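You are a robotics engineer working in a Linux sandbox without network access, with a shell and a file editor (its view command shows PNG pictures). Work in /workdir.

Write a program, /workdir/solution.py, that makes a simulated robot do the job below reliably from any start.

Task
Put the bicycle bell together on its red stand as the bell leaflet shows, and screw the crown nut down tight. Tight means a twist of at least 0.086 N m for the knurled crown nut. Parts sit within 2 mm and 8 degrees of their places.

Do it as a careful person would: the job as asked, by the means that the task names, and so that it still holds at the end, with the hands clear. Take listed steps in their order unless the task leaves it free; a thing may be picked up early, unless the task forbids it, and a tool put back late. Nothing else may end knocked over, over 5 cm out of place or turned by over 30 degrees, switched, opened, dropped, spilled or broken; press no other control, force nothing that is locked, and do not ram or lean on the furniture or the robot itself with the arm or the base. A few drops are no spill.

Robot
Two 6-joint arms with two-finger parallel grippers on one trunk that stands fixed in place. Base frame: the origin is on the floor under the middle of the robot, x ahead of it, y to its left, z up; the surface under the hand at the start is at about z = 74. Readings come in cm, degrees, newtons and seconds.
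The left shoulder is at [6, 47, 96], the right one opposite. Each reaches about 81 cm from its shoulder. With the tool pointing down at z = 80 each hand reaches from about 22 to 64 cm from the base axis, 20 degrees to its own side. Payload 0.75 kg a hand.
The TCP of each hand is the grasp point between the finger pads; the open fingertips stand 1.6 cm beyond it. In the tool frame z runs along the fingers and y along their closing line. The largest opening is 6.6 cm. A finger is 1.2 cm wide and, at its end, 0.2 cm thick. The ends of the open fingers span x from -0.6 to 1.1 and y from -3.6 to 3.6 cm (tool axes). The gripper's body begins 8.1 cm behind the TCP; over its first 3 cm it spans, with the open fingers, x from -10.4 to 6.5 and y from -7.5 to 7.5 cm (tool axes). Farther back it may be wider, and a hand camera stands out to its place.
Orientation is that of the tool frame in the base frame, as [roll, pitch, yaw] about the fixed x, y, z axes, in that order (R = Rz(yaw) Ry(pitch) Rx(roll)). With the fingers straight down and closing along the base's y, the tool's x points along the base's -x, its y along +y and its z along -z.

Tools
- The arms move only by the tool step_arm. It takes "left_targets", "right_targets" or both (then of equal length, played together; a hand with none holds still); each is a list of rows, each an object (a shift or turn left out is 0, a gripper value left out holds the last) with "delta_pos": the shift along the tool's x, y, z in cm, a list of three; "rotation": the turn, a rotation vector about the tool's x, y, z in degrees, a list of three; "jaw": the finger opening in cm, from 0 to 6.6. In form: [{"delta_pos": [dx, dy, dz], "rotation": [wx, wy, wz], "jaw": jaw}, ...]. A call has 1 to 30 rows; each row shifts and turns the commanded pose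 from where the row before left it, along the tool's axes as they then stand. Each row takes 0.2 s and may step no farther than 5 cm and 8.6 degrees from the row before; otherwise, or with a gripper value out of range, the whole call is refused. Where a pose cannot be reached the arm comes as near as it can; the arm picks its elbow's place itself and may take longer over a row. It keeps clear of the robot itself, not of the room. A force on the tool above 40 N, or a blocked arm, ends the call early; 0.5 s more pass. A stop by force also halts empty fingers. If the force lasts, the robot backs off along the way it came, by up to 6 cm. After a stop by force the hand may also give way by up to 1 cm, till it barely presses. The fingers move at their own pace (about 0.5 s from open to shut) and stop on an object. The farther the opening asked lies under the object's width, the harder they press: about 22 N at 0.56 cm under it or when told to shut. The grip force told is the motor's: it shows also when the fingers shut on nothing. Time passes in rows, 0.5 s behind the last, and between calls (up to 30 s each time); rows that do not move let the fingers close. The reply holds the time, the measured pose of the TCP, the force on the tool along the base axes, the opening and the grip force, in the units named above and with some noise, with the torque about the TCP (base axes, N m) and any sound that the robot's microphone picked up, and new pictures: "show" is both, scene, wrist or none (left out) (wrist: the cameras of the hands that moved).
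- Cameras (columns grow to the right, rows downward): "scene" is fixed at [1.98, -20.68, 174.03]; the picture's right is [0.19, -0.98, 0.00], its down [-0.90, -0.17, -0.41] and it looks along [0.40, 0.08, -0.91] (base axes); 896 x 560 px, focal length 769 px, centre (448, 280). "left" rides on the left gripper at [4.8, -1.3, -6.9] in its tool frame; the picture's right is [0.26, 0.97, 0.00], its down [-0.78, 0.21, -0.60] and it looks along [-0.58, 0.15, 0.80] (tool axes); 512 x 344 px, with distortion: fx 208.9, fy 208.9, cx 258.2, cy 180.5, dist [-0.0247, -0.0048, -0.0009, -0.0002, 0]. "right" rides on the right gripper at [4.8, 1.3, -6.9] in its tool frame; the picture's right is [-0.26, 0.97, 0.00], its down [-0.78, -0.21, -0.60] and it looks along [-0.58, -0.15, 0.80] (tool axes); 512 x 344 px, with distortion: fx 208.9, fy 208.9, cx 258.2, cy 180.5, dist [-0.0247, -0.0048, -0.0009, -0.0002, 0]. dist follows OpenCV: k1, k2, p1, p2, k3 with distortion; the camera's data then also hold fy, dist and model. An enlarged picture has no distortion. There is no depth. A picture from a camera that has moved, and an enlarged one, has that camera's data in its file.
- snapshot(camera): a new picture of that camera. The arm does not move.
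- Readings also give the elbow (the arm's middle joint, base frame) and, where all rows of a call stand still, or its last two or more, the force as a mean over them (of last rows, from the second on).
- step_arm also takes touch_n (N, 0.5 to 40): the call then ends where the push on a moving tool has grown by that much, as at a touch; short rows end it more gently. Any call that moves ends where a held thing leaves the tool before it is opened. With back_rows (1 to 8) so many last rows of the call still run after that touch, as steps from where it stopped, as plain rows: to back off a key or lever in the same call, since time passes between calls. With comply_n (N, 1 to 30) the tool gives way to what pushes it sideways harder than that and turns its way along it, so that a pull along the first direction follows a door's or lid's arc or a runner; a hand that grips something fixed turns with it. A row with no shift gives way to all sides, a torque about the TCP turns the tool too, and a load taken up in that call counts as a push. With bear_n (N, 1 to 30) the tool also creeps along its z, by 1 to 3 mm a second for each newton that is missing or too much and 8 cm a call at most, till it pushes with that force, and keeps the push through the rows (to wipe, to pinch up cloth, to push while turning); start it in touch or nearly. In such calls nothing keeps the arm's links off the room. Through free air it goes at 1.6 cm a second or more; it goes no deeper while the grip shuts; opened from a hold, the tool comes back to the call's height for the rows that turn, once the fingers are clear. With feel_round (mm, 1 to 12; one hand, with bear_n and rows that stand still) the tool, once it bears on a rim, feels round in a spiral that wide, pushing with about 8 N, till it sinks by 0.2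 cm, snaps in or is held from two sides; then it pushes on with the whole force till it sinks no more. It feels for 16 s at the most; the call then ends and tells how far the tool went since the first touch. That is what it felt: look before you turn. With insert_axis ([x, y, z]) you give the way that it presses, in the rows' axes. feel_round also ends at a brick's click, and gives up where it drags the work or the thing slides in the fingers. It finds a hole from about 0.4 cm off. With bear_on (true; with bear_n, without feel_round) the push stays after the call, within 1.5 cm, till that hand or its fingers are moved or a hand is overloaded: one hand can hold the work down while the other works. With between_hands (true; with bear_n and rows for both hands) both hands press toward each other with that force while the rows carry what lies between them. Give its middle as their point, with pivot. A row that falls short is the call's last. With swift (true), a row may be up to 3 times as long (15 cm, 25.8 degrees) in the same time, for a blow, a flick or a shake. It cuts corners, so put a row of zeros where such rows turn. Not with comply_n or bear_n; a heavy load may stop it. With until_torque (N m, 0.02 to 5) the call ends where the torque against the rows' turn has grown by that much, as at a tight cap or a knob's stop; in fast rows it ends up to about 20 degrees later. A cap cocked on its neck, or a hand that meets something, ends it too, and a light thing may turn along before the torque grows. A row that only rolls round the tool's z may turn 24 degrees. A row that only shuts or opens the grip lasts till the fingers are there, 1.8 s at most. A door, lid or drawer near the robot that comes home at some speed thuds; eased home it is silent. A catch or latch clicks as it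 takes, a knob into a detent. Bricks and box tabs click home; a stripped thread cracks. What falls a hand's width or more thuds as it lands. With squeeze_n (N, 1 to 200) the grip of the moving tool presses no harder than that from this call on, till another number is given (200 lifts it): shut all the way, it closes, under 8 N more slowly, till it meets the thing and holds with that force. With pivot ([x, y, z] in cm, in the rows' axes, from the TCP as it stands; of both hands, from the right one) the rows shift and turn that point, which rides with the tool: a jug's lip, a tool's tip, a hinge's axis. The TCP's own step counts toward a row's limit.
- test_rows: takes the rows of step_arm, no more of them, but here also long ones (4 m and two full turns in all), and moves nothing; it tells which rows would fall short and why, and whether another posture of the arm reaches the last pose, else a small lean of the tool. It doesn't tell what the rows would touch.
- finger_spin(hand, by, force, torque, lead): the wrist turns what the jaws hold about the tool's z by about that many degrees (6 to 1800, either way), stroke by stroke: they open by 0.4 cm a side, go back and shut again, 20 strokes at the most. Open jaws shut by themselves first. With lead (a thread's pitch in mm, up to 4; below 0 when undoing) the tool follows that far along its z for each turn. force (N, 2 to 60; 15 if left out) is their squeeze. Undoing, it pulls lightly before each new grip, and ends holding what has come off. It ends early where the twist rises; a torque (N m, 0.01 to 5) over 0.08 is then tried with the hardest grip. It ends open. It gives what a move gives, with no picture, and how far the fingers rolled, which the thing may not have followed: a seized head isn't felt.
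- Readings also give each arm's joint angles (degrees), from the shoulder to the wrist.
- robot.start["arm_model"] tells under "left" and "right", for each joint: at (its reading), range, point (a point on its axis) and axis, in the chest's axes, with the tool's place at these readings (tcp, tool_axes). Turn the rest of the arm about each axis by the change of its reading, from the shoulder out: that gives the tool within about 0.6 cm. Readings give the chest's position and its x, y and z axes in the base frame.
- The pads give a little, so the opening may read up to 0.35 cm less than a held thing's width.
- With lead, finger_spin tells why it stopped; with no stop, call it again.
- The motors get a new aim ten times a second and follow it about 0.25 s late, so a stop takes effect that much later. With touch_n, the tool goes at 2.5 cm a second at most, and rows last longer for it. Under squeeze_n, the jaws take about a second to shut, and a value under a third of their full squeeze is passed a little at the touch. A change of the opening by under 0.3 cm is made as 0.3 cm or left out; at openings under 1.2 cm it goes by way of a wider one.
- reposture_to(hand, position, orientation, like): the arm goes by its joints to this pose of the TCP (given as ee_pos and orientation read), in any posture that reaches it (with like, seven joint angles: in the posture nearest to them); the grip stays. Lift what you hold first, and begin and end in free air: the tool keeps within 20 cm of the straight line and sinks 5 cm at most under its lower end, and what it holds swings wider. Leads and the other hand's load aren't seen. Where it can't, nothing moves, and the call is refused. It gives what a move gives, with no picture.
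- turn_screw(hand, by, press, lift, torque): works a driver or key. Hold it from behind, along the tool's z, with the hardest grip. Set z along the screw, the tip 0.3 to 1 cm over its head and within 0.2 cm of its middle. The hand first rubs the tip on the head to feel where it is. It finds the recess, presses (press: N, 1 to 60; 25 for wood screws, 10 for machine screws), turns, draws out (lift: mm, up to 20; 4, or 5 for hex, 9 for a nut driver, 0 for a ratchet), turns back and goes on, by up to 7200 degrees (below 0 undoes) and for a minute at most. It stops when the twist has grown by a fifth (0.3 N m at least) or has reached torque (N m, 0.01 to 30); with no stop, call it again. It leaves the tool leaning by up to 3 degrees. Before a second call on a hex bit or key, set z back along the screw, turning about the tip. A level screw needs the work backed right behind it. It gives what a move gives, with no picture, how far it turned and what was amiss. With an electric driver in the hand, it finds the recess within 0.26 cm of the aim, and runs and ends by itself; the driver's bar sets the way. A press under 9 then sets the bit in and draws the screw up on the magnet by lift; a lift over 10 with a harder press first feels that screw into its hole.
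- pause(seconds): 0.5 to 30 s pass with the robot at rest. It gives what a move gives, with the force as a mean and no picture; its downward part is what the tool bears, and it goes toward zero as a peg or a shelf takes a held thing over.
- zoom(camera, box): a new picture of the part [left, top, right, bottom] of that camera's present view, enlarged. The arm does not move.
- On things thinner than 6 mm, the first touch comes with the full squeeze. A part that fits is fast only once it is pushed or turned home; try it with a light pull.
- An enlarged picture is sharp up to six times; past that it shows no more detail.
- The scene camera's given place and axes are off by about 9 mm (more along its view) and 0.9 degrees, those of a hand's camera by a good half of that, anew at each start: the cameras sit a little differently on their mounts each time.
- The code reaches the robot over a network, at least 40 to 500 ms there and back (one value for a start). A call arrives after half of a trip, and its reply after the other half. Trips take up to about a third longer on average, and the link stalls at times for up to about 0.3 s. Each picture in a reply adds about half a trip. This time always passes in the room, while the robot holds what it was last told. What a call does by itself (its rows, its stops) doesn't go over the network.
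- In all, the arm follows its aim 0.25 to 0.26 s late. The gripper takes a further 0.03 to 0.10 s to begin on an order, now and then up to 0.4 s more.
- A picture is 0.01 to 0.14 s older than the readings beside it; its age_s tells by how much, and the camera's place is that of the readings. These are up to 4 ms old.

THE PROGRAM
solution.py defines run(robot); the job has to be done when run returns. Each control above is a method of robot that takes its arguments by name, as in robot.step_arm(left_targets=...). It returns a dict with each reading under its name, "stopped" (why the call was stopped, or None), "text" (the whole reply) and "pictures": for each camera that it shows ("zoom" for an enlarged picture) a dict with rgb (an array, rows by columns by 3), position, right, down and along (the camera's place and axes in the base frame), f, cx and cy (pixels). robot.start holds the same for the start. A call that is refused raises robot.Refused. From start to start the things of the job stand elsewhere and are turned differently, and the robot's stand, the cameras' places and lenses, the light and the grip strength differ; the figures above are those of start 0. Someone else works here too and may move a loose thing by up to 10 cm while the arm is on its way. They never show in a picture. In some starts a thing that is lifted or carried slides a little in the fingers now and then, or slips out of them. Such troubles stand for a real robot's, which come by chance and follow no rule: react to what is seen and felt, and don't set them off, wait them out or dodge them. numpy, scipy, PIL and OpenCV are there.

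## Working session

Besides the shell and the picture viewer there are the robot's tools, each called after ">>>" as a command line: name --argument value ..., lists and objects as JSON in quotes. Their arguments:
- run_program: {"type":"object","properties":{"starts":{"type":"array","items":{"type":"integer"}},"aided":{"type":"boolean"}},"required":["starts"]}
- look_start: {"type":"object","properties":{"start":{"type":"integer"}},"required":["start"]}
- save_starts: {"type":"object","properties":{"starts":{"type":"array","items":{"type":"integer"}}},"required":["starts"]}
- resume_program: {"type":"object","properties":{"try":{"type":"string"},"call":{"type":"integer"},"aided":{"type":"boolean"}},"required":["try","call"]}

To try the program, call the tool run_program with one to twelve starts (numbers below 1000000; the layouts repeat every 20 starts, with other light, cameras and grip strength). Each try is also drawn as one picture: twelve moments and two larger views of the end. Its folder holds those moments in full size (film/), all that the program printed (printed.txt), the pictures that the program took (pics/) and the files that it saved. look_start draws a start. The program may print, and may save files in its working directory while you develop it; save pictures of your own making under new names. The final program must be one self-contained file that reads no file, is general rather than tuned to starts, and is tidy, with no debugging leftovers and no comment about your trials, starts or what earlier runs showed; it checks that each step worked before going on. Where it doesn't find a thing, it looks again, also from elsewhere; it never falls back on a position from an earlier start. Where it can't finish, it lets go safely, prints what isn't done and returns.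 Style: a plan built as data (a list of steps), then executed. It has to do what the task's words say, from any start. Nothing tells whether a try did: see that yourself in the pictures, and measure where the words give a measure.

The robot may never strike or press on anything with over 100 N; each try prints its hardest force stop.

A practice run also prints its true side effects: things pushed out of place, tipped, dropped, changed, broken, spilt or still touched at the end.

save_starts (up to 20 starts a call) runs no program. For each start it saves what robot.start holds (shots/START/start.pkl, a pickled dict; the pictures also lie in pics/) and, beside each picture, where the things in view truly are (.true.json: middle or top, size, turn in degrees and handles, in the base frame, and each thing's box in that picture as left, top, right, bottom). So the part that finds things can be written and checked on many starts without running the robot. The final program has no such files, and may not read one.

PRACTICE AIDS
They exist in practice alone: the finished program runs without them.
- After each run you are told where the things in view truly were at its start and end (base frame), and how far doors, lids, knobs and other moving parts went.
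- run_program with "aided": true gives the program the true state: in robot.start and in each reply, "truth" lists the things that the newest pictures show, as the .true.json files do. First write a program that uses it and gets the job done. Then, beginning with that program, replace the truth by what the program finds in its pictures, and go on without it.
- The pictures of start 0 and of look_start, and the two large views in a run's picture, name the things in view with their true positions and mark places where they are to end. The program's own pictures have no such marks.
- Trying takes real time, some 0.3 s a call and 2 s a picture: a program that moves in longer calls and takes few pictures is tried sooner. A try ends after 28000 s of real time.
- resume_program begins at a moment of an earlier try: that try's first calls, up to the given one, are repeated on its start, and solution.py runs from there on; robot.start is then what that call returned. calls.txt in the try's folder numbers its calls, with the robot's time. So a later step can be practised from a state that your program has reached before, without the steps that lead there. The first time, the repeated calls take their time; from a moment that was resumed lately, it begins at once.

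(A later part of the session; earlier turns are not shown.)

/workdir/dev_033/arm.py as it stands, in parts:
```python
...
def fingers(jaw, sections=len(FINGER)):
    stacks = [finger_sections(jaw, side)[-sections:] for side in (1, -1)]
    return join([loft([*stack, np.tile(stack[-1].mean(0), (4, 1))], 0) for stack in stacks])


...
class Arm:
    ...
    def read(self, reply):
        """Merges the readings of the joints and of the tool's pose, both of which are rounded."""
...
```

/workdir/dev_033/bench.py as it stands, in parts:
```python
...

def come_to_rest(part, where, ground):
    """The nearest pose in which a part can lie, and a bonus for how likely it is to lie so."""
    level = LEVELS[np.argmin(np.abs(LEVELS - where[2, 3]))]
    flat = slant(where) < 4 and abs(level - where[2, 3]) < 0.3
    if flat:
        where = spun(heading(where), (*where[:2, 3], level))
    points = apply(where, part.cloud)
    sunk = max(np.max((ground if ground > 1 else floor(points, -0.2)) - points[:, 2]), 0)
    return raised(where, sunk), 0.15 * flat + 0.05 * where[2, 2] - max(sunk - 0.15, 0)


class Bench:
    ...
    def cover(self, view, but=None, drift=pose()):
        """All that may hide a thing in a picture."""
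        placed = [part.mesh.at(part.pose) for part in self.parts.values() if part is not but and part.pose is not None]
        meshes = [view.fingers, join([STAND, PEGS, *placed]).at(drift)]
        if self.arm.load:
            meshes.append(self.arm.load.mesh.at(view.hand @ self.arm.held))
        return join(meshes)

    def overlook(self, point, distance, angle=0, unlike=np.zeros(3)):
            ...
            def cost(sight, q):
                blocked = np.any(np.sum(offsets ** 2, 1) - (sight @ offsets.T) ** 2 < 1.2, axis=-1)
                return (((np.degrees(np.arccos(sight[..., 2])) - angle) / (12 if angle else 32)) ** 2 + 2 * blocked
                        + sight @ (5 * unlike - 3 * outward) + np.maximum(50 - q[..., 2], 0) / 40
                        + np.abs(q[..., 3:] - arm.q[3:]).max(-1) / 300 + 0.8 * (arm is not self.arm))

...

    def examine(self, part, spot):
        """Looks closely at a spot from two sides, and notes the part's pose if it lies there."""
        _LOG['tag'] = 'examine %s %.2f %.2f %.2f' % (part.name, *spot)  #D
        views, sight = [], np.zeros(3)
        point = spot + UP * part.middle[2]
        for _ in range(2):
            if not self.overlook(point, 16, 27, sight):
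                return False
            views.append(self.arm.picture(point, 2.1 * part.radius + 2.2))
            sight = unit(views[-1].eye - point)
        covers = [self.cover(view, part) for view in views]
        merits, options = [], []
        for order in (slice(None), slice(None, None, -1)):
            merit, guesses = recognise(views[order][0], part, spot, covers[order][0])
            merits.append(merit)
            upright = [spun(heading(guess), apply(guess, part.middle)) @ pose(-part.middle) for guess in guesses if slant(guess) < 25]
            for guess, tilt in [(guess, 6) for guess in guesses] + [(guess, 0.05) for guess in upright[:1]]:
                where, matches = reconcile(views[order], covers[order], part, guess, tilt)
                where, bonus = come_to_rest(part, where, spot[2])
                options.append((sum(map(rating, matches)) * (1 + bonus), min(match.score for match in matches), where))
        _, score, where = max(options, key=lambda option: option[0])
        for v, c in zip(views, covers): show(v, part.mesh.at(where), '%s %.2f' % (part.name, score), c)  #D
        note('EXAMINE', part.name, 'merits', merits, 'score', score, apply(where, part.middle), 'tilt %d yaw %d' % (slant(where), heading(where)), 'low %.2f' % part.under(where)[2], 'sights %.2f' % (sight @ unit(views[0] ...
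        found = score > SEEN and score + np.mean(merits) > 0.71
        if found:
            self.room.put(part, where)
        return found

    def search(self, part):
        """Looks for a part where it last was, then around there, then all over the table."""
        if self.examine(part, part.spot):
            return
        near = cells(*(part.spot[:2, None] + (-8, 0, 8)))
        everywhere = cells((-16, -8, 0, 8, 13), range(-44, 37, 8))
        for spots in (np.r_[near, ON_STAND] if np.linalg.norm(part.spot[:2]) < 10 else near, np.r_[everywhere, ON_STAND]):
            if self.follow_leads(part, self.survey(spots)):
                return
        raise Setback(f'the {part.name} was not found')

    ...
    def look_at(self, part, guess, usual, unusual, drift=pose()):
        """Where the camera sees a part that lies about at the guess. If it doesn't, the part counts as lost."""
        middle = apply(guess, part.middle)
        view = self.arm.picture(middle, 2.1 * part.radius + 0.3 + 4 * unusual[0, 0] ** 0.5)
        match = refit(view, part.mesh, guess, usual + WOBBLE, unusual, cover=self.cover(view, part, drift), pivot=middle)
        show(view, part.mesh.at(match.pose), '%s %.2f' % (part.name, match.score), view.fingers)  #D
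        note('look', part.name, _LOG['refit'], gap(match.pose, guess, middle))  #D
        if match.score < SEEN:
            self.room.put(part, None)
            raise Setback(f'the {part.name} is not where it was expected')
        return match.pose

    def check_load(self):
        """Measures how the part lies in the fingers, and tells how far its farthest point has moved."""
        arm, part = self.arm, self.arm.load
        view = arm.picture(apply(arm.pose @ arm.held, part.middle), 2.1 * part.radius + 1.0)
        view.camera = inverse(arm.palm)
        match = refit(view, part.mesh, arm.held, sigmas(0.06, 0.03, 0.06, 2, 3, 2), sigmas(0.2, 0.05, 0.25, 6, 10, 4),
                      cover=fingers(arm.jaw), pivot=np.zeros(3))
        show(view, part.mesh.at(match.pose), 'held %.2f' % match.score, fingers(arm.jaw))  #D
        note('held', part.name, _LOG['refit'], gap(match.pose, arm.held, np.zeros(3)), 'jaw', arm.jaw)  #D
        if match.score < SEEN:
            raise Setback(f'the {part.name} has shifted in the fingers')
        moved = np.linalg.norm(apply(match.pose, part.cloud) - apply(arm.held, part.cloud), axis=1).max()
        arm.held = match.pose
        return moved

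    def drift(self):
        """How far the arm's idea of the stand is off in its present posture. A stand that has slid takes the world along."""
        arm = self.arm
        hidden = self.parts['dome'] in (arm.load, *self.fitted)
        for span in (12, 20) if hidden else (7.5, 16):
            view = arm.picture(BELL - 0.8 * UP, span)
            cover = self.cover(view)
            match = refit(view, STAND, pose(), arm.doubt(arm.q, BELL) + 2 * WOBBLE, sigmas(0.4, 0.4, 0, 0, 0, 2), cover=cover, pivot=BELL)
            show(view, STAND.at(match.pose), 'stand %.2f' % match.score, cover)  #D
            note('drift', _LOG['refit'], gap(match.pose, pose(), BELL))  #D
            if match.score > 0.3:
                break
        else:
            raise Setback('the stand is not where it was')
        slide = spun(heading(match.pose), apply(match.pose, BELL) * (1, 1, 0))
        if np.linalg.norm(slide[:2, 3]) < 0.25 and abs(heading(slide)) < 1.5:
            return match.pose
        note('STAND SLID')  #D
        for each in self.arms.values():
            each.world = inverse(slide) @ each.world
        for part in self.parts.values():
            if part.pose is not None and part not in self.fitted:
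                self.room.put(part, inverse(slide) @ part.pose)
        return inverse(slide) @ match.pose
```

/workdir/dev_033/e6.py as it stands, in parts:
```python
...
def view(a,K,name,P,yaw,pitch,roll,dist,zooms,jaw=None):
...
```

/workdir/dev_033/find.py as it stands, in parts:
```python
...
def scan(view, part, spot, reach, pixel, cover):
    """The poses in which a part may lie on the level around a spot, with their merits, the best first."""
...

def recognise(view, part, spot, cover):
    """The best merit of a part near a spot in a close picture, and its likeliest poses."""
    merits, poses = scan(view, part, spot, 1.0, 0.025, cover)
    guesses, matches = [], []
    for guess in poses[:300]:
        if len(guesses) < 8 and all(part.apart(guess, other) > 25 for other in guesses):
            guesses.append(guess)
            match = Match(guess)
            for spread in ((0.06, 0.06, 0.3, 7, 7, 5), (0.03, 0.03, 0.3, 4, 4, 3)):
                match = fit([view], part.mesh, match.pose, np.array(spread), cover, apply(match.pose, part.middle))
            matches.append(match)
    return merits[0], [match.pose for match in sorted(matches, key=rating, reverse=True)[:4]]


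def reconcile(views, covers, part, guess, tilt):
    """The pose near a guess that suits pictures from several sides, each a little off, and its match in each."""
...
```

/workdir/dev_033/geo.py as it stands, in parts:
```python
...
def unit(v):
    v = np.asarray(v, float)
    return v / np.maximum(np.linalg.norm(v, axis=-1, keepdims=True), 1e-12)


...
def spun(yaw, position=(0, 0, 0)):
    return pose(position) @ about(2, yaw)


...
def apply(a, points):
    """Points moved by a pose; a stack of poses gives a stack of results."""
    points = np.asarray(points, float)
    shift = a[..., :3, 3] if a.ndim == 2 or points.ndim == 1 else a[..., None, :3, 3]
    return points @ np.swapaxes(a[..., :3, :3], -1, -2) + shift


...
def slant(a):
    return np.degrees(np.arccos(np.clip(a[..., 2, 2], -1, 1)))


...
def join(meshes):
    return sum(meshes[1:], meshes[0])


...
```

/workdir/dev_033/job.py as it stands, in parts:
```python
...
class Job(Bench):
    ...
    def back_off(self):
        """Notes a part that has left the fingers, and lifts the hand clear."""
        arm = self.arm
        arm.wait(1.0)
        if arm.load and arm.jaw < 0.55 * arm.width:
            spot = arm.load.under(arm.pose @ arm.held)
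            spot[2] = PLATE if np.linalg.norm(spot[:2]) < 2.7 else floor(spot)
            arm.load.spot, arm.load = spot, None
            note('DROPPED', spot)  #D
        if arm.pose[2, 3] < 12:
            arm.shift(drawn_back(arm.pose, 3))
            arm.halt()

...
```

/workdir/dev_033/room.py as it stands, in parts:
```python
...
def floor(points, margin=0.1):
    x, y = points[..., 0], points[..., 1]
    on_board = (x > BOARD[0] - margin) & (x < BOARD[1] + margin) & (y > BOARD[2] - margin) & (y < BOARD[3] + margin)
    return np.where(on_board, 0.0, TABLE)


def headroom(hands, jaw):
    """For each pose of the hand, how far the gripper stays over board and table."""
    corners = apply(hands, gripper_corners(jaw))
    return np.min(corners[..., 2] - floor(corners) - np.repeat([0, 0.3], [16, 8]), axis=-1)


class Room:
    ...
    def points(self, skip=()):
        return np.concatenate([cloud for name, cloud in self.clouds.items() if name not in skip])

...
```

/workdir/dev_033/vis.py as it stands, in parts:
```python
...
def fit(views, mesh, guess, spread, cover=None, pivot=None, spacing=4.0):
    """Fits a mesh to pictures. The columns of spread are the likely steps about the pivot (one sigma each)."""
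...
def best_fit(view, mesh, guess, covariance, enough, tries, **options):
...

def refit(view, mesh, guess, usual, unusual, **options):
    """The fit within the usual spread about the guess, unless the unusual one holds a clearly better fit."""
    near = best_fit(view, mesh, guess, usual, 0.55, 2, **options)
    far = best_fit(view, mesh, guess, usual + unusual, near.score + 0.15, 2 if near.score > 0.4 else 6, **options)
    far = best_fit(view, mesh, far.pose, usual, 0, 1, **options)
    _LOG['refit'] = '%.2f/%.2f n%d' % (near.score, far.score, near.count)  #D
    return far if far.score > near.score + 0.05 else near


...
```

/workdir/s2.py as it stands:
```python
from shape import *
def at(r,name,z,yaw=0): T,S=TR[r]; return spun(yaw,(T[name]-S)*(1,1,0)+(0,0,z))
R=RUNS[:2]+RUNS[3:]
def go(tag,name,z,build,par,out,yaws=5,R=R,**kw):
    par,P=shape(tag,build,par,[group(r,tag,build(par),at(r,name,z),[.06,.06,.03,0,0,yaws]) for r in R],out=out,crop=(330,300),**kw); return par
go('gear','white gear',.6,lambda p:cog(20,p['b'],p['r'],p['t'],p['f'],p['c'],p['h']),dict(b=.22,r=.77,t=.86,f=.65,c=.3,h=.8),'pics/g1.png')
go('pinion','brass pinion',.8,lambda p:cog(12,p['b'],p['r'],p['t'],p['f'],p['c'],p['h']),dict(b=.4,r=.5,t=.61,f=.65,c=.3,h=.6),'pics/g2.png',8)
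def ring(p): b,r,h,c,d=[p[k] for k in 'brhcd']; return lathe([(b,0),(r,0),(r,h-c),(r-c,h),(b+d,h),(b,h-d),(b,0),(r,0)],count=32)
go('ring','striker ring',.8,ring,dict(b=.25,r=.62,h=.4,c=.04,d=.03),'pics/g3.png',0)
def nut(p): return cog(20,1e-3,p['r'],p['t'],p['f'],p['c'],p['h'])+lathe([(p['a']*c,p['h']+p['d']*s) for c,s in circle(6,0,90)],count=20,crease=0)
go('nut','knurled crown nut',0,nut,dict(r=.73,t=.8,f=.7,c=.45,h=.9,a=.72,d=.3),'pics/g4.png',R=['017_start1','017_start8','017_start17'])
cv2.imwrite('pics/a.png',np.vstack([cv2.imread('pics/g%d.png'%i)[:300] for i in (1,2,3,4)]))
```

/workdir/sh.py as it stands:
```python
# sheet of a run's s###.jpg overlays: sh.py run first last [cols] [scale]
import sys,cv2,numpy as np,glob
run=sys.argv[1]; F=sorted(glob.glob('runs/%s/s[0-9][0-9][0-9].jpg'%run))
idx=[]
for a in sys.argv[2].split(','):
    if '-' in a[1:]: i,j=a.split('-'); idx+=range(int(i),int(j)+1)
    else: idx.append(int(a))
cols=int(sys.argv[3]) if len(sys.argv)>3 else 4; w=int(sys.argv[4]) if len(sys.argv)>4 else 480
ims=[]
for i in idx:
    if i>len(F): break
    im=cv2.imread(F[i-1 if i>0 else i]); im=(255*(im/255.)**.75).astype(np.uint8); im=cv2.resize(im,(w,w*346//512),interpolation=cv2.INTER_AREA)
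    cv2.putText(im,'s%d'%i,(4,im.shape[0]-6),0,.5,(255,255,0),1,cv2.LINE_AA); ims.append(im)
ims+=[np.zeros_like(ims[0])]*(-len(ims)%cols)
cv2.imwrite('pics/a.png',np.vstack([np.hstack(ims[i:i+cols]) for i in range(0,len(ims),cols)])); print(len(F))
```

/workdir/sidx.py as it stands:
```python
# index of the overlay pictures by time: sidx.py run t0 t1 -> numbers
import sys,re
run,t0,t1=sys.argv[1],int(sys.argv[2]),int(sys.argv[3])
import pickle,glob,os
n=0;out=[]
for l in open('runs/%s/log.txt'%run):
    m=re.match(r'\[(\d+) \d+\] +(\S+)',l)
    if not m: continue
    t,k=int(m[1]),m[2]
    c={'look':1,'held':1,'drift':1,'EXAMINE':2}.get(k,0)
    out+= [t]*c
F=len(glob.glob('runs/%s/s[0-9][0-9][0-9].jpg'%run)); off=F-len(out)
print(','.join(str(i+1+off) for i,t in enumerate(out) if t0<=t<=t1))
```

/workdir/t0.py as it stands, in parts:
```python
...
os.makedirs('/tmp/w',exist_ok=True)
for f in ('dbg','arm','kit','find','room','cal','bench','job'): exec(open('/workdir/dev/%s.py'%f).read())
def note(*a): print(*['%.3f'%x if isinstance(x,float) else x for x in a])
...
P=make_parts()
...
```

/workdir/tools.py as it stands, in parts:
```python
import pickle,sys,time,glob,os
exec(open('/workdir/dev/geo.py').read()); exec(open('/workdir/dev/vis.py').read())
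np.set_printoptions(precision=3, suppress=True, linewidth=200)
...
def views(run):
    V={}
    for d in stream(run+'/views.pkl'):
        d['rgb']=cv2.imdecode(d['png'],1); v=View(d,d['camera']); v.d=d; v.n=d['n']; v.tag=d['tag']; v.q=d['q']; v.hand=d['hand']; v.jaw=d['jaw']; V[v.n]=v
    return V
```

```bash
cd /workdir; cat > a6.py <<'E'
import sys,re,glob,numpy as np
from collections import defaultdict
np.set_printoptions(precision=3,suppress=True,linewidth=200)
D=defaultdict(list); big=[]
for f in sum([glob.glob('runs/%s_*/log.txt'%r) for r in sys.argv[1:]],[]):
    first=False
    for l in open(f):
        m=re.match(r'\[\d+ \d+\] pick .*? (left|right) q',l)
        if m: side=1 if m[1]=='left' else -1; first=True
        m=re.match(r'\[(\d+) \d+\] held (.*?) ([\d.]+)/([\d.]+) n(\d+) \[(.*?)\] jaw',l)
        if not m: continue
        s=np.array(m[6].split(),float); u=np.array([-.46,.134*side,.88]); d=s[:3]@u; a=np.linalg.norm(s[:3]-d*u)
        D[m[2],first].append((d,a,np.linalg.norm(s[3:])))
        if abs(d)>.12 or a>.1: big.append((f[5:17],m[1],m[2],'first' if first else '',m[3],m[4],'depth %.2f across %.2f rot %.1f'%D[m[2],first][-1]))
        first=False
for k in sorted(D,key=lambda k:(k[1],k[0])):
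    v=np.array(D[k]); print(k,len(v),'depth mean %.3f sd %.3f'%(np.median(v[:,0]),1.48*np.median(abs(v[:,0]-np.median(v[:,0])))),'across',np.percentile(v[:,1],[50,80]),'rot',np.percentile(v[:,2],[50,80]))
for b in big: print(*b)
E
python3 a6.py 029 033
```

```text
('dome', False) 41 depth mean 0.002 sd 0.017 across [0.008 0.042] rot [0.64 1.85]
('first ring', False) 33 depth mean -0.009 sd 0.014 across [0.002 0.006] rot [0.355 0.614]
('gear', False) 37 depth mean -0.001 sd 0.006 across [0.002 0.004] rot [0.232 0.548]
('lever', False) 40 depth mean -0.002 sd 0.013 across [0.006 0.013] rot [0.396 0.689]
('nut', False) 31 depth mean 0.001 sd 0.015 across [0.003 0.017] rot [0.252 1.207]
('pinion', False) 55 depth mean 0.001 sd 0.008 across [0.002 0.003] rot [0.146 0.385]
('rotor', False) 55 depth mean 0.001 sd 0.013 across [0.002 0.005] rot [0.242 0.47 ]
('second ring', False) 34 depth mean -0.003 sd 0.007 across [0.002 0.005] rot [0.539 0.923]
('spring', False) 37 depth mean -0.002 sd 0.012 across [0.005 0.021] rot [0.895 1.975]
('dome', True) 11 depth mean -0.031 sd 0.026 across [0.047 0.08 ] rot [1.139 1.449]
('first ring', True) 11 depth mean -0.084 sd 0.057 across [0.059 0.073] rot [0.899 1.442]
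('gear', True) 12 depth mean -0.055 sd 0.053 across [0.068 0.135] rot [1.047 2.8  ]
('lever', True) 15 depth mean -0.010 sd 0.034 across [0.052 0.092] rot [1.555 2.125]
('nut', True) 11 depth mean -0.047 sd 0.071 across [0.051 0.084] rot [0.393 1.757]
('pinion', True) 11 depth mean -0.048 sd 0.091 across [0.075 0.151] rot [0.538 2.09 ]
('rotor', True) 11 depth mean -0.035 sd 0.060 across [0.102 0.127] rot [3.497 6.423]
('second ring', True) 11 depth mean -0.008 sd 0.030 across [0.053 0.091] rot [0.7   1.898]
('spring', True) 14 depth mean -0.000 sd 0.028 across [0.048 0.071] rot [2.912 6.272]
029_start314 436 lever first 0.23 0.43 depth 0.14 across 0.15 rot 6.7
029_start314 588 spring  0.55 0.66 depth -0.25 across 0.05 rot 2.6
029_start314 634 spring  0.65 0.72 depth 0.23 across 0.02 rot 11.2
029_start314 683 gear first 0.62 0.62 depth -0.02 across 0.15 rot 0.3
029_start314 913 pinion  0.66 0.72 depth 0.14 across 0.02 rot 1.3
029_start314 1106 first ring first 0.70 0.72 depth -0.14 across 0.07 rot 0.4
029_start314 1432 dome  0.23 0.75 depth 0.51 across 0.32 rot 2.6
029_start314 1735 nut first 0.53 0.60 depth -0.19 across 0.05 rot 0.9
029_start303 833 gear first 0.03 0.60 depth -0.06 across 0.26 rot 2.5
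029_start300 763 pinion first 0.63 0.70 depth -0.24 across 0.16 rot 1.3
029_start300 863 rotor first 0.64 0.66 depth -0.02 across 0.13 rot 0.9
029_start300 960 first ring first 0.70 0.72 depth -0.12 across 0.05 rot 1.1
029_start300 1253 dome  0.19 0.55 depth 0.18 across 0.36 rot 11.8
029_start300 1278 dome  0.56 0.65 depth -0.37 across 0.07 rot 5.0
029_start312 677 lever first 0.65 0.68 depth -0.03 across 0.15 rot 0.6
029_start312 1328 first ring first 0.70 0.70 depth -0.12 across 0.06 rot 0.9
029_start312 1543 dome first 0.56 0.64 depth -0.15 across 0.12 rot 1.3
033_start416 406 lever first 0.49 0.57 depth 0.05 across 0.14 rot 1.5
033_start416 868 rotor first 0.13 0.64 depth 0.03 across 0.27 rot 10.7
033_start416 1071 first ring first 0.64 0.67 depth -0.18 across 0.11 rot 0.9
033_start416 1267 second ring first 0.54 0.53 depth -0.01 across 0.13 rot 1.9
033_start416 1447 dome  0.67 0.81 depth -0.13 across 0.05 rot 1.8
033_start416 1536 nut first 0.64 0.67 depth -0.14 across 0.10 rot 1.3
033_start409 591 spring first 0.29 0.35 depth 0.25 across 0.01 rot 7.1
033_start409 662 spring first 0.53 0.58 depth -0.48 across 0.08 rot 6.1
033_start409 773 gear first 0.75 0.78 depth -0.16 across 0.08 rot 3.8
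033_start409 867 pinion first 0.06 0.53 depth -0.15 across 0.20 rot 1.0
033_start409 970 rotor first 0.61 0.63 depth -0.12 across 0.18 rot 6.0
033_start409 1275 dome first 0.42 0.45 depth -0.06 across 0.14 rot 1.2
033_start409 1373 nut first 0.51 0.53 depth -0.17 across 0.08 rot 0.3
033_start415 607 gear first 0.11 0.79 depth -0.36 across 0.28 rot 7.3
033_start415 748 pinion first 0.33 0.39 depth -0.29 across 0.14 rot 2.1
033_start415 1318 nut  0.60 0.60 depth 0.01 across 0.11 rot 3.9
033_start417 580 spring first 0.30 0.53 depth -0.01 across 0.25 rot 6.5
033_start417 955 first ring  0.14 0.69 depth -0.07 across 0.25 rot 2.7
033_start417 1072 second ring  0.70 0.67 depth -0.00 across 0.12 rot 0.9
033_start411 813 pinion first 0.71 0.60 depth -0.11 across 0.15 rot 0.2
033_start411 919 rotor first 0.53 0.53 depth -0.06 across 0.10 rot 5.1
033_start411 1025 first ring first 0.59 0.59 depth -0.08 across 0.11 rot 0.8
033_start411 1188 second ring  0.40 0.58 depth -0.43 across 0.05 rot 2.3
033_start411 1351 dome  0.55 0.61 depth 0.24 across 0.05 rot 3.0
033_start402 398 lever  0.29 0.62 depth 0.39 across 0.10 rot 2.4
033_start402 614 gear first 0.69 0.72 depth -0.18 across 0.06 rot 1.0
033_start402 745 pinion first 0.59 0.66 depth 0.18 across 0.05 rot 11.2
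033_start402 932 rotor first 0.65 0.65 depth -0.03 across 0.10 rot 3.5
033_start402 1286 dome  0.23 0.86 depth 0.39 across 0.20 rot 2.1
033_start402 1381 nut first 0.72 0.69 depth -0.04 across 0.13 rot 0.3
033_start407 869 rotor first 0.52 0.51 depth -0.12 across 0.12 rot 6.5
033_start407 1373 dome  0.62 0.71 depth -0.15 across 0.06 rot 1.9
033_start407 1469 nut first 0.67 0.76 depth -0.17 across 0.05 rot 3.1
033_start410 542 spring  0.39 0.49 depth 0.26 across 0.02 rot 2.7
```

```bash
cd /workdir; awk -F'[][ ]' '$2>=1170 && $2<=1266' runs/033_start411/log.txt | cut -c1-170;  awk -F'[][ ]' '$2>=596 && $2<=672' runs/033_start411/log.txt | cut -c1-170; python3 sh.py 033_start411 $(python3 sidx.py 033_start411 1175 1266) 4 470
```

```text
[1170 96] held second ring 0.41/0.43 n297 [ 0.079  0.07  -0.064 -0.75  -0.812 -1.897] jaw 1.160
[1170 96] way second ring seat 2.287 left tilt 0 [-0.024 -1.491]
[1188 97] drift 0.55/0.56 n268 [-0.002  0.012  0.045 -0.092  0.094 -0.028]
[1188 98] held second ring 0.40/0.58 n309 [ 0.241 -0.072 -0.349  1.11   2.005  0.438] jaw 1.160
[1188 98] hover q [ -47.   50.   55.  -28.   51. -121.] oblique 4 release 0.153 1.921 moved 0.448
[1188 98] way second ring seat 2.564 left tilt 0 [-0.024 -1.491]
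[1192 99] drift 0.54/0.56 n304 [-0.001 -0.007  0.089 -0.117  0.127 -0.06 ]
[1192 99] held second ring 0.60/0.60 n332 [ 0.007 -0.005  0.006  0.197  0.76   0.447] jaw 1.160
[1192 99] hover q [ -47.   52.   53.  -26.   54. -123.] oblique 6 release 0.153 1.809 moved 0.016
[1209 99]    settled 9 slides left 2 aims 2 s 14 [ 0.006 -0.024  0.044  0.     0.085 -0.026]
[1209 99] held second ring 0.61/0.61 n331 [-0.013 -0.009 -0.006  0.756 -1.188  0.486] jaw 1.160
[1244 99]    settled 19 slides left 0 aims 5 s 33 [ 0.006 -0.016 -0.018 -1.184  0.777  0.067]
[1244 100] held second ring 0.64/0.65 n332 [-0.003  0.007  0.001 -0.445 -0.265 -0.224] jaw 1.160
[1244 100] engaged [-0.011  0.017  0.016]
[1247 100]    settled 2 slides left 1 aims 1 s 1 [ 0.027  0.039  0.05   0.117 -0.067  0.026]
[1249 100] released 1.860 [ 0.023  0.01   0.124  0.013 -0.028 -0.109]
[1265 101] drift 0.61/0.60 n658 [ 0.047 -0.064  0.019  0.073  0.138  0.071]
[1265 101] look second ring 0.59/0.62 n197 [-0.047 -0.045  0.038  0.685 -0.108  0.131]
[1265 101] INSPECT second ring [-0.047 -0.042  0.038  0.685 -0.108  0.133]
[1265 101]       truth striker ring [0.  1.6 7.6] yaw -52.000 tilt 0
[1265 101]       truth striker ring [ 0.  -1.6  7.6] yaw 156.000 tilt 0
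[1265 101] ## step 13 calls None
[1265 101] ===== rotor
[596 55] held gear 0.79/0.79 n277 [ 0.111 -0.016 -0.019  0.204  0.341  0.142] jaw 1.650
[596 55] way gear seat 1.214 right tilt 0 [-0.1  1.5]
[596 56]    tight route -0.004
[620 57] drift 0.72/0.73 n401 [ 0.007 -0.004  0.021  0.15   0.149 -0.002]
[620 57] held gear 0.71/0.71 n277 [ 0.007  0.    -0.011  0.307  0.419  0.308] jaw 1.650
[620 57] hover q [ 44.  38.  77.  20.  46. 140.] oblique 8 release 0.080 0.872 moved 0.023
[623 57]    settled 1 slides left 3 aims 0 s 0 [ 0.005  0.005  0.027 -0.035  0.223  0.108]
[623 57] held gear 0.70/0.70 n277 [ 0.001  0.002  0.001  0.083 -0.028  0.037] jaw 1.650
[640 57]    settled 9 slides left 0 aims 3 s 15 [ 0.013  0.038 -0.056 -0.006  0.073 -0.138]
[640 57] held gear 0.71/0.71 n277 [-0.001 -0.011 -0.001 -0.071  0.181  0.041] jaw 1.650
[640 57] engaged [-0.023 -0.034  0.057]
[662 58]    settled 14 slides left 0 aims 6 s 21 [-0.055 -0.152 -0.175 -0.434  0.127  0.251]
[664 58] released 2.430 [-0.055 -0.033 -0.099 -0.058  0.022  0.207]
[671 59] drift 0.56/0.57 n699 [ 0.006  0.037  0.048  0.035  0.174 -0.057]
[671 59] look gear 0.09/0.80 n250 [  0.031   0.043   0.398 -13.646   4.95    9.911]
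[671 59] INSPECT gear [  0.004  -0.054   0.411 -14.234   2.943  -6.409]
[671 59]       truth white gear [-0.1  1.6  7. ] yaw -63.000 tilt 14
[671 59] SETBACK fit the gear the gear does not sit in its place
162
```

View /workdir/pics/a.png

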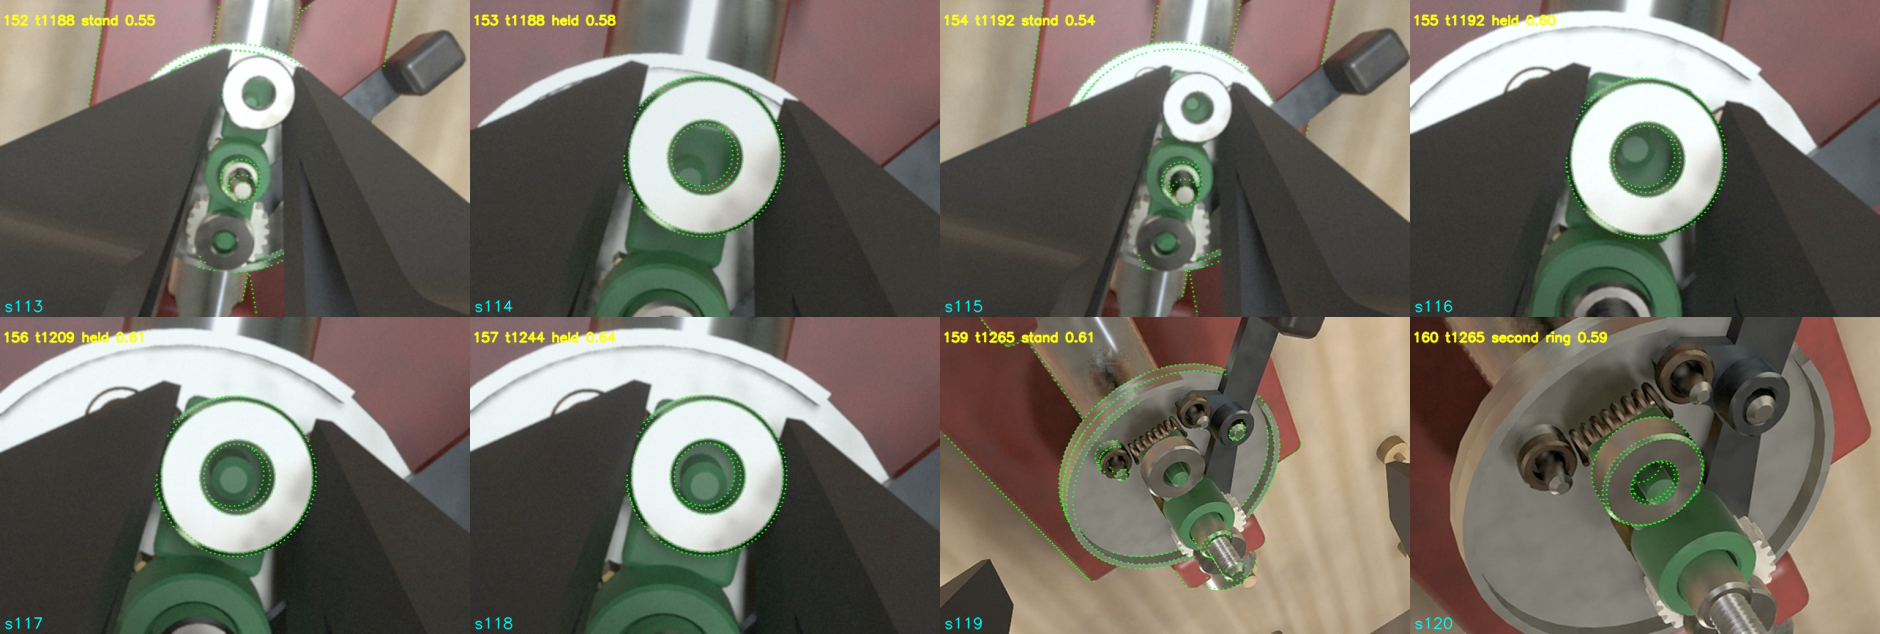

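```bash
cd /workdir; python3 sh.py 033_start410 $(python3 sidx.py 033_start410 630 890) 5 380
```

```text
73
```

View /workdir/pics/a.png

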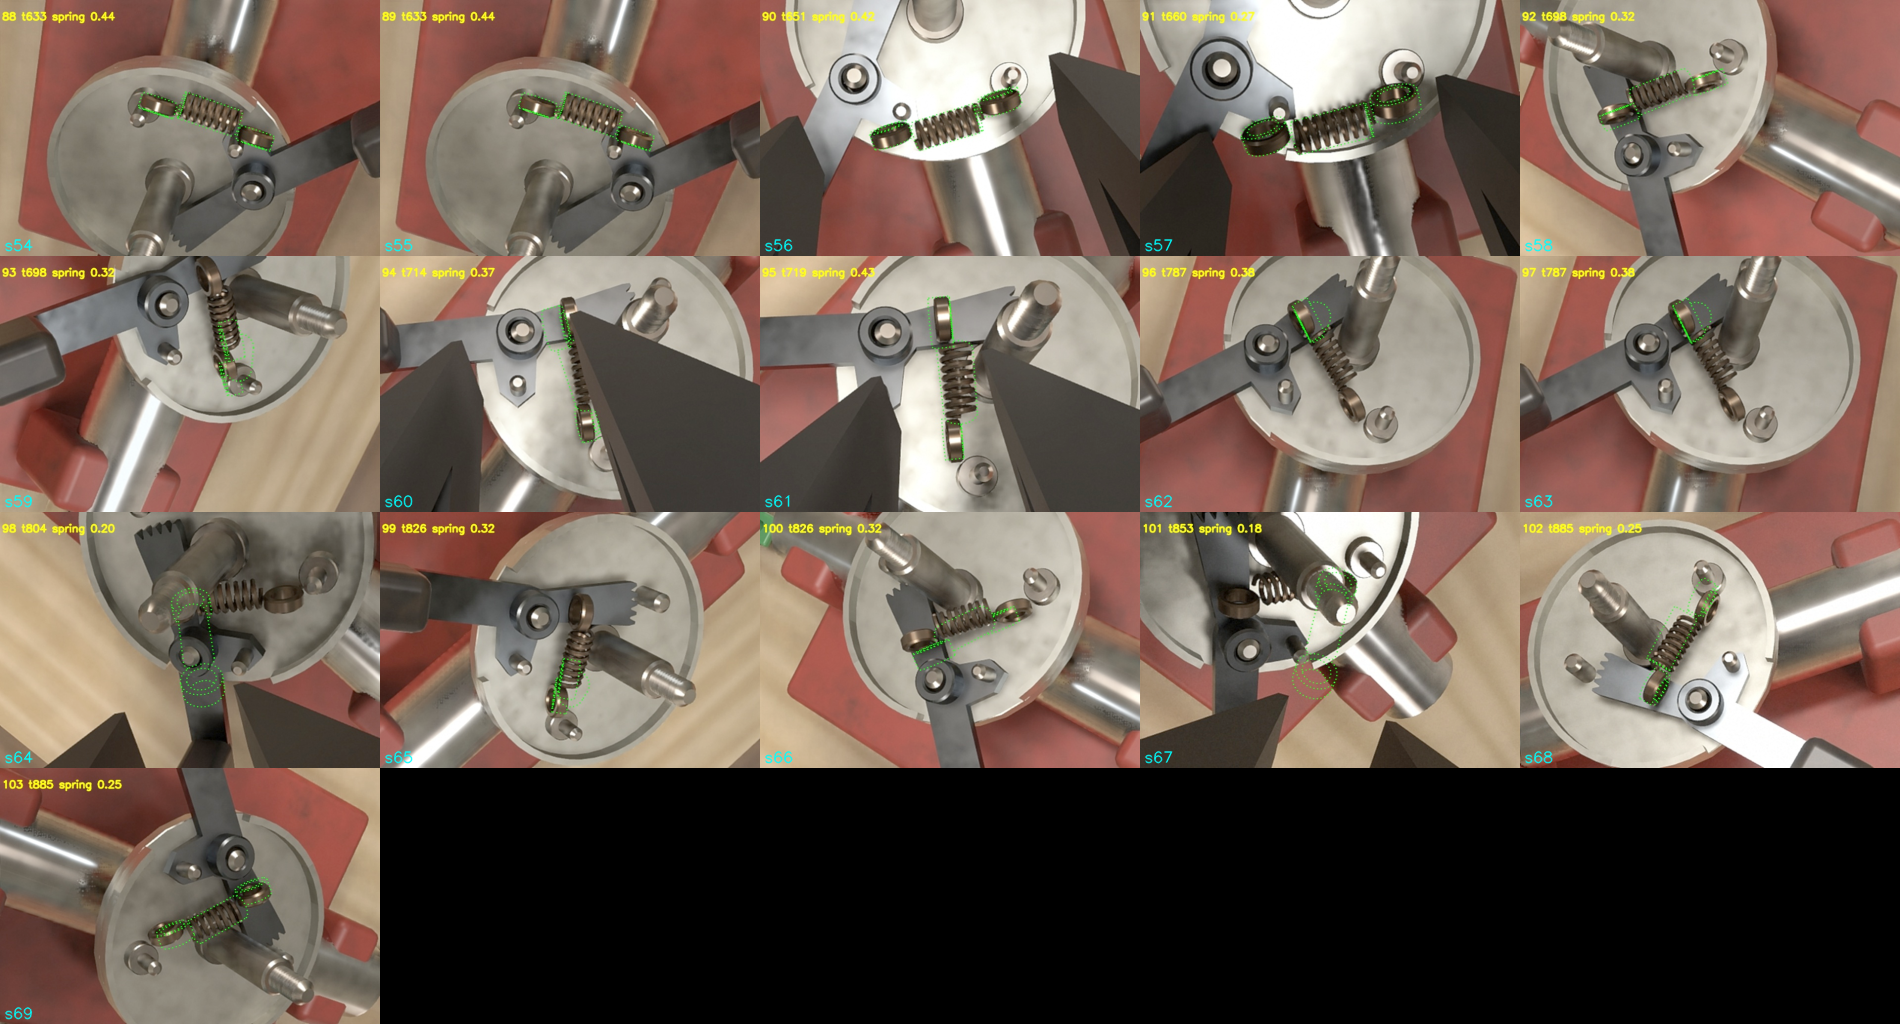

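```bash
cd /workdir; export OMP_NUM_THREADS=1 OPENBLAS_NUM_THREADS=1; python3 - <<'E'
import re
def sub(f,a,b,n=1):
    s=open(f).read(); assert s.count(a)>=1,(f,a); assert n==0 or s.count(a)==n,(f,a,s.count(a)); open(f,'w').write(s.replace(a,b))
sub('dev/vis.py','''def refit(view, mesh, guess, usual, unusual, **options):
    """The fit within the usual spread about the guess, unless the unusual one holds a clearly better fit."""
    near = best_fit(view, mesh, guess, usual, 0.55, 2, **options)
    far = best_fit(view, mesh, guess, usual + unusual, near.score + 0.15, 2 if near.score > 0.4 else 6, **options)
    far = best_fit(view, mesh, far.pose, usual, 0, 1, **options)
    _LOG['refit'] = '%.2f/%.2f n%d' % (near.score, far.score, near.count)  #D
    return far if far.score > near.score + 0.05 else near
''','''def refit(view, mesh, guess, usual, unusual, cover, pivot):
    """The fit within the usual spread about the guess, unless the unusual one holds a clearly better fit.

    One picture tells depth poorly, so a fit that differs mostly in depth has to be better by more."""
    options = {'cover': cover, 'pivot': pivot}
    near = best_fit(view, mesh, guess, usual, 0.55, 2, **options)
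    far = best_fit(view, mesh, guess, usual + unusual, near.score + 0.15, 2 if near.score > 0.4 else 6, **options)
    far = best_fit(view, mesh, far.pose, usual, 0, 1, **options)
    step, sight = gap(far.pose, near.pose, pivot)[:3], unit(pivot - view.eye)
    depth = abs(step @ sight) - 2 * np.linalg.norm(np.cross(step, sight))
    _LOG['refit'] = '%.2f/%.2f n%d' % (near.score, far.score, near.count) + (' d%.2f' % depth if depth > .05 and far.score > near.score + .05 else '')  #D
    return far if far.score > near.score + 0.05 + 0.55 * max(depth, 0) else near
''')
sub('dev/bench.py',"cover=self.cover(view, part, drift), pivot=middle)","self.cover(view, part, drift), middle)")
sub('dev/bench.py',"""                      cover=fingers(arm.jaw), pivot=np.zeros(3))""","""                      fingers(arm.jaw), np.zeros(3))""")
sub('dev/bench.py',"cover=cover, pivot=BELL)\n            show","cover, BELL)\n            show")
sub('dev/room.py','''def headroom(''','''def ground(points):
    """The height of what lies under points: the bell's base, the stand's foot, the board or the table."""
    x, y, z = np.moveaxis(np.abs(points), -1, 0)
    return np.select([(np.hypot(x, y) < 2.6) & (z > 5), (x < 4.3) & (y < 6.3) & (z > 1)], [PLATE, 1.98], floor(points, -0.2))


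def headroom(''')
sub('dev/bench.py','def come_to_rest(part, where, ground):','def come_to_rest(part, where):')
sub('dev/bench.py','np.max((ground if ground > 1 else floor(points, -0.2)) - points[:, 2])','np.max(ground(points) - points[:, 2])')
sub('dev/bench.py','come_to_rest(part, where, spot[2])','come_to_rest(part, where)')
sub('dev/job.py','spot[2] = PLATE if np.linalg.norm(spot[:2]) < 2.7 else floor(spot)','spot[2] = ground(spot)')
sub('dev/bench.py','''                        + sight @ (5 * unlike - 3 * outward) + np.maximum(50 - q[..., 2], 0) / 40
                        + np.abs(q[..., 3:] - arm.q[3:]).max(-1) / 300 + 0.8 * (arm is not self.arm))''',
'''                        + sight @ (5 * unlike - 3 * outward) + 40 * np.maximum(sight @ unlike - 0.8, 0)
                        + np.maximum(50 - q[..., 2], 0) / 40 + np.abs(q[..., 3:] - arm.q[3:]).max(-1) / 300
                        + 0.8 * (arm is not self.arm))''')
sub('dev/find.py','def recognise(view, part, spot, cover):','def recognise(view, part, spot, reach, cover):')
sub('dev/find.py','scan(view, part, spot, 1.0, 0.025, cover)','scan(view, part, spot, reach, 0.025, cover)')
sub('dev/bench.py','def examine(self, part, spot):','def examine(self, part, spot, reach=1.0):')
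sub('dev/bench.py','2.1 * part.radius + 2.2))','2.1 * part.radius + 2.2 * reach))')
sub('dev/bench.py','recognise(views[order][0], part, spot, covers[order][0])','recognise(views[order][0], part, spot, reach, covers[order][0])')
sub('dev/bench.py','if self.examine(part, part.spot):','if self.examine(part, part.spot, 1.8):')
E
cat > a7.py <<'E'
from t0 import *
V=views('runs/033_start410'); part=P['spring']
lever=LEVER.at(spun(-136.3,(*LEVER_PIN,PLATE)))
for a,b in ((88,89),(92,93),(96,97),(99,100),(102,103),(92,102),(96,103)):
  views_=[V[a],V[b]]; spot=np.array(V[a].tag.split()[-3:],float)
  covers=[join([fingers(v.jaw).at(v.hand),STAND,lever]) for v in views_]
  for reach,z in ((1.8,spot[2]),(1.8,PLATE)):
    spot[2]=z
    merits, options = [], []; t=time.process_time()
    for order in (slice(None), slice(None, None, -1)):
        merit, guesses = recognise(views_[order][0], part, spot, reach, covers[order][0])
        merits.append(merit)
        for guess, tilt in [(guess, 6) for guess in guesses]:
            where, matches = reconcile(views_[order], covers[order], part, guess, tilt)
            where, bonus = come_to_rest(part, where)
            options.append((sum(map(rating, matches)) * (1 + bonus), min(match.score for match in matches), where))
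    options.sort(key=lambda o:-o[0])
    print(a,b,spot,'%.0fs'%(time.process_time()-t),np.round(merits,2),*['| %.1f %.2f %s t%d y%d'%(o[0],o[1],apply(o[2],part.middle).round(2),slant(o[2]),np.degrees(np.arctan2(o[2][1,0],o[2][0,0]))) for o in options[:3]])
E
python3 a7.py
```

```text
88 89 [-0.11 -1.62  6.45] 7s [0.45 0.49] | 7.0 0.38 [-0.44 -2.43  7.39] t61 y164 | 7.0 0.38 [-0.46 -2.31  7.8 ] t59 y165 | 6.8 0.39 [-1.58 -1.65  8.13] t67 y-171
88 89 [-0.11 -1.62  6.21] 6s [0.49 0.47] | 7.9 0.44 [-0.43 -2.26  7.16] t120 y-8 | 6.2 0.36 [-0.33 -1.88  7.07] t61 y164 | 5.6 0.46 [-0.48 -2.81  7.53] t62 y77
92 93 [-0.41 -2.16  6.53] 7s [0.52 0.51] | 6.8 0.17 [-0.77 -0.84  7.86] t63 y0 | 5.3 0.31 [-0.49 -0.93  6.82] t100 y136 | 4.9 0.28 [-0.22 -0.66  6.72] t75 y128
92 93 [-0.41 -2.16  6.21] 6s [0.54 0.54] | 6.0 0.28 [-0.36 -0.84  7.48] t66 y-7 | 5.6 0.35 [-0.25 -0.67  6.65] t79 y131 | 5.1 0.31 [-0.49 -0.92  6.81] t100 y135
96 97 [-0.16 -1.31  6.53] 7s [0.49 0.49] | 7.6 0.45 [-1.24 -2.52  7.55] t74 y84 | 5.8 0.36 [-0.29 -0.76  6.95] t81 y133 | 5.8 0.35 [-0.27 -1.01  7.32] t77 y133
96 97 [-0.16 -1.31  6.21] 6s [0.52 0.53] | 7.5 0.47 [-1.26 -2.46  7.53] t74 y86 | 7.0 0.44 [-1.26 -2.47  7.54] t75 y83 | 5.8 0.35 [-0.28 -0.68  6.8 ] t82 y133
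99 100 [-0.77 -0.63  6.6 ] 6s [0.46 0.49] | 4.8 0.27 [-0.67 -1.08  7.61] t62 y17 | 4.2 0.21 [ 0.3  -2.14  8.11] t68 y76 | 4.0 0.21 [-0.39 -1.2   7.37] t96 y145
99 100 [-0.77 -0.63  6.21] 6s [0.42 0.5 ] | 5.3 0.30 [-0.29 -0.57  6.7 ] t63 y136 | 4.9 0.29 [-0.27 -0.6   6.67] t63 y137 | 4.3 0.26 [-0.32 -0.98  7.22] t57 y149
102 103 [-0.48 -1.38  6.6 ] 6s [0.44 0.44] | 4.7 0.20 [-0.33 -0.74  6.67] t69 y146 | 4.4 0.26 [-0.21 -0.62  6.7 ] t79 y134 | 3.9 0.24 [-0.24 -0.58  6.72] t65 y136
102 103 [-0.48 -1.38  6.21] 6s [0.46 0.48] | 4.2 0.18 [-0.34 -0.76  6.65] t68 y145 | 4.2 0.26 [-0.16 -0.81  7.05] t61 y152 | 4.0 0.26 [-0.24 -0.81  7.01] t48 y136
92 102 [-0.41 -2.16  6.53] 6s [0.52 0.44] | 5.5 0.30 [-0.2  -0.91  7.13] t70 y138 | 5.2 0.32 [-0.35 -0.68  6.76] t69 y136 | 5.0 0.31 [-0.13 -0.95  7.11] t69 y127
92 102 [-0.41 -2.16  6.21] 6s [0.54 0.45] | 5.8 0.36 [-0.49 -0.9   6.8 ] t100 y137 | 5.4 0.34 [-0.21 -0.61  6.62] t80 y131 | 4.7 0.31 [-0.15 -0.76  6.96] t72 y139
96 103 [-0.16 -1.31  6.53] 6s [0.49 0.45] | 8.0 0.47 [-1.21 -2.51  7.56] t70 y68 | 5.6 0.35 [-0.17 -0.71  7.01] t64 y136 | 4.5 0.23 [-0.26 -0.97  7.29] t77 y133
96 103 [-0.16 -1.31  6.21] 6s [0.52 0.48] | 6.0 0.37 [-0.97 -2.76  7.7 ] t68 y32 | 5.0 0.42 [-1.24 -2.42  7.57] t72 y68 | 4.7 0.31 [-0.25 -0.55  6.72] t61 y135
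```

```bash
cd /workdir; export OMP_NUM_THREADS=1 OPENBLAS_NUM_THREADS=1; cat > ed.py <<'E'
def sub(f,a,b,n=1):
    f='/workdir/dev/%s.py'%f
    s=open(f).read(); assert s.count(a)>=1,(f,a); assert n==0 or s.count(a)==n,(f,a,s.count(a)); open(f,'w').write(s.replace(a,b))
E
python3 - <<'E'
from ed import sub
sub('kit','''    def shun(self, grip):''','''    def likelihood(self, where):
        """A small bonus for lying upright, and a penalty for standing on end."""
        height = apply(where, self.middle)[..., 2] - apply(where, self.cloud)[..., 2].min(-1)
        return 0.05 * where[..., 2, 2] - 0.6 * (np.maximum(height - self.middle[2], 0) / self.radius) ** 2

    def shun(self, grip):''')
sub('bench','0.15 * flat + 0.05 * where[2, 2] - max(sunk - 0.15, 0)','0.15 * flat + part.likelihood(where) - max(sunk - 0.15, 0)')
sub('find','self.middle, self.strokes = part.middle, []','self.middle, self.bonus, self.strokes = part.middle, 0.3 * part.likelihood(self.poses), []')
sub('find','np.array(merits) + 0.015 * poses[:, 2, 2]','np.array(merits) + part.sketchbook.bonus')
E
sed -i 's/for reach,z in .*:/for reach,z in ((1.8,spot[2]),):/' a7.py; python3 a7.py; ls *.py | tr '\n' ' '; head -30 s6.py
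```

```text
88 89 [-0.11 -1.62  6.45] 6s [0.41 0.42] | 8.0 0.44 [-0.43 -2.28  7.16] t118 y-8 | 7.7 0.46 [-0.32 -3.11  6.81] t88 y88 | 6.7 0.41 [-0.45 -2.19  7.58] t59 y168
92 93 [-0.41 -2.16  6.53] 6s [0.51 0.41] | 5.3 0.32 [-0.24 -0.68  6.65] t75 y130 | 5.0 0.33 [-0.36 -0.77  6.67] t68 y138 | 4.9 0.31 [-0.45 -0.93  6.75] t100 y135
96 97 [-0.16 -1.31  6.53] 6s [0.48 0.48] | 5.7 0.34 [-0.26 -0.99  7.28] t77 y133 | 5.6 0.34 [-0.29 -0.85  7.1 ] t79 y132 | 5.3 0.34 [-0.42 -1.14  7.1 ] t101 y137
99 100 [-0.77 -0.63  6.6 ] 6s [0.41 0.47] | 5.7 0.33 [-0.36 -0.68  6.86] t62 y135 | 5.4 0.29 [-0.28 -0.76  6.89] t62 y136 | 4.6 0.29 [-0.29 -0.72  6.84] t78 y133
102 103 [-0.48 -1.38  6.6 ] 6s [0.42 0.43] | 4.4 0.24 [-0.24 -0.59  6.72] t81 y134 | 3.7 0.18 [-0.4  -0.73  6.93] t69 y132 | 3.5 0.26 [-0.3  -0.57  6.82] t68 y142
92 102 [-0.41 -2.16  6.53] 6s [0.51 0.43] | 5.6 0.35 [-0.32 -0.69  6.69] t67 y137 | 5.3 0.30 [-0.41 -0.62  6.93] t68 y145 | 5.1 0.27 [-0.15 -0.96  7.16] t73 y128
96 103 [-0.16 -1.31  6.53] 5s [0.48 0.45] | 5.3 0.34 [-0.18 -0.75  7.08] t62 y135 | 4.6 0.24 [-0.29 -0.88  6.94] t65 y136 | 4.3 0.23 [-0.25 -0.95  7.26] t77 y133
a1.py a2.py a3.py a4.py a5.py a6.py a7.py an1.py an10.py an11.py an12.py an2.py an3.py an4.py an5.py an6.py an7.py an8.py an9.py ba0.py cal0.py crop.py ed.py f2.py f3.py fake.py fing0.py fing1.py m.py mont.py plot.py raw.py s1.py s2.py s3.py s4.py s5.py s6.py sh.py shape.py sidx.py solution.py stand0.py stand1.py stand2.py t0.py t1.py t2.py t3.py t4.py t5.py t6.py tools.py exec(open('s2.py').read().split("go('gear'")[0])
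def sup(p): return box(p['x0'],p['x1'],p['y0'],p['y1'],0,p['h'])+box(p['a0'],p['a1'],p['b0'],p['b1'],0,p['g'])+pin(p['r'],0,p['k'],0,(p['x'],p['y']))+pin(p['s'],p['k'],p['l'],0,(p['x'],p['y']))
par=dict(x0=-10.55,x1=-6.1,y0=-15.25,y1=-10.67,h=.8,a0=-8.87,a1=-6.28,b0=-20.12,b1=-19.6,g=.8,r=.55,k=.8,x=2.93,y=-20.49,s=.2,l=1.1)
for r in RUNS:
    vs=[v for v in ALL[r].values() if v.tag=='support'][:9]; p=dict(par); free={k:.1 for k in p}; items=[]
    for v in vs:
        m=fit([v],sup(par),pose(),np.array([.1,.1,.05,0,0,0]),pivot=np.array([-5,-17.,0])); n='_%d_'%v.n; addsix(p,free,n,(.04,.01),np.r_[m.pose[:3,3],0,0,0])
        items.append((v,lambda p,n=n:sup(p).at(pose(six(p,n)[:3])),None,lambda k,n=n:k[0]!='_' or k[:-1]==n))
    p=general(p,free,items,(4,3,2,1.5,1)); print('   mean shift',np.mean([six(p,'_%d_'%v.n)[:3] for v in vs],0))
sheet([overlay(v,b(p),k=1) for v,b,*_ in items[:8]],4,'pics/b.png')
def dome(p): return lathe([(0,0),*(np.array([(c**p['e']*p['r'],s**p['f']*(p['h']-p['z'])+p['z']) for c,s in circle(9,0,80)])),(p['b'],p['h']-.01),(p['b'],p['h']-.15),(0,p['h']-.15)][:1]+[(p['r'],0)]+[(c**p['e']*p['r'],s**p['f']*(p['h']-p['z'])+p['z']) for c,s in circle(9,0,80)]+[(p['b'],p['h']-.01),(p['b'],p['h']-.15),(0,p['h']-.15)],count=48)
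par=dict(r=2.9,z=.4,h=2.2,e=1.,f=1.,b=.27)
G=[group(r,'dome',dome(par),at(r,'chrome dome',0),[.2,.2,.03,0,0,0]) for r in ('017_start14','017_start17','017_start8')]
shape('dome',dome,par,G,out='pics/a.png',crop=(500,480),k=1.6,widths=(2,1.5,1,1),tilt=.01,fixed=('h','f'))
```

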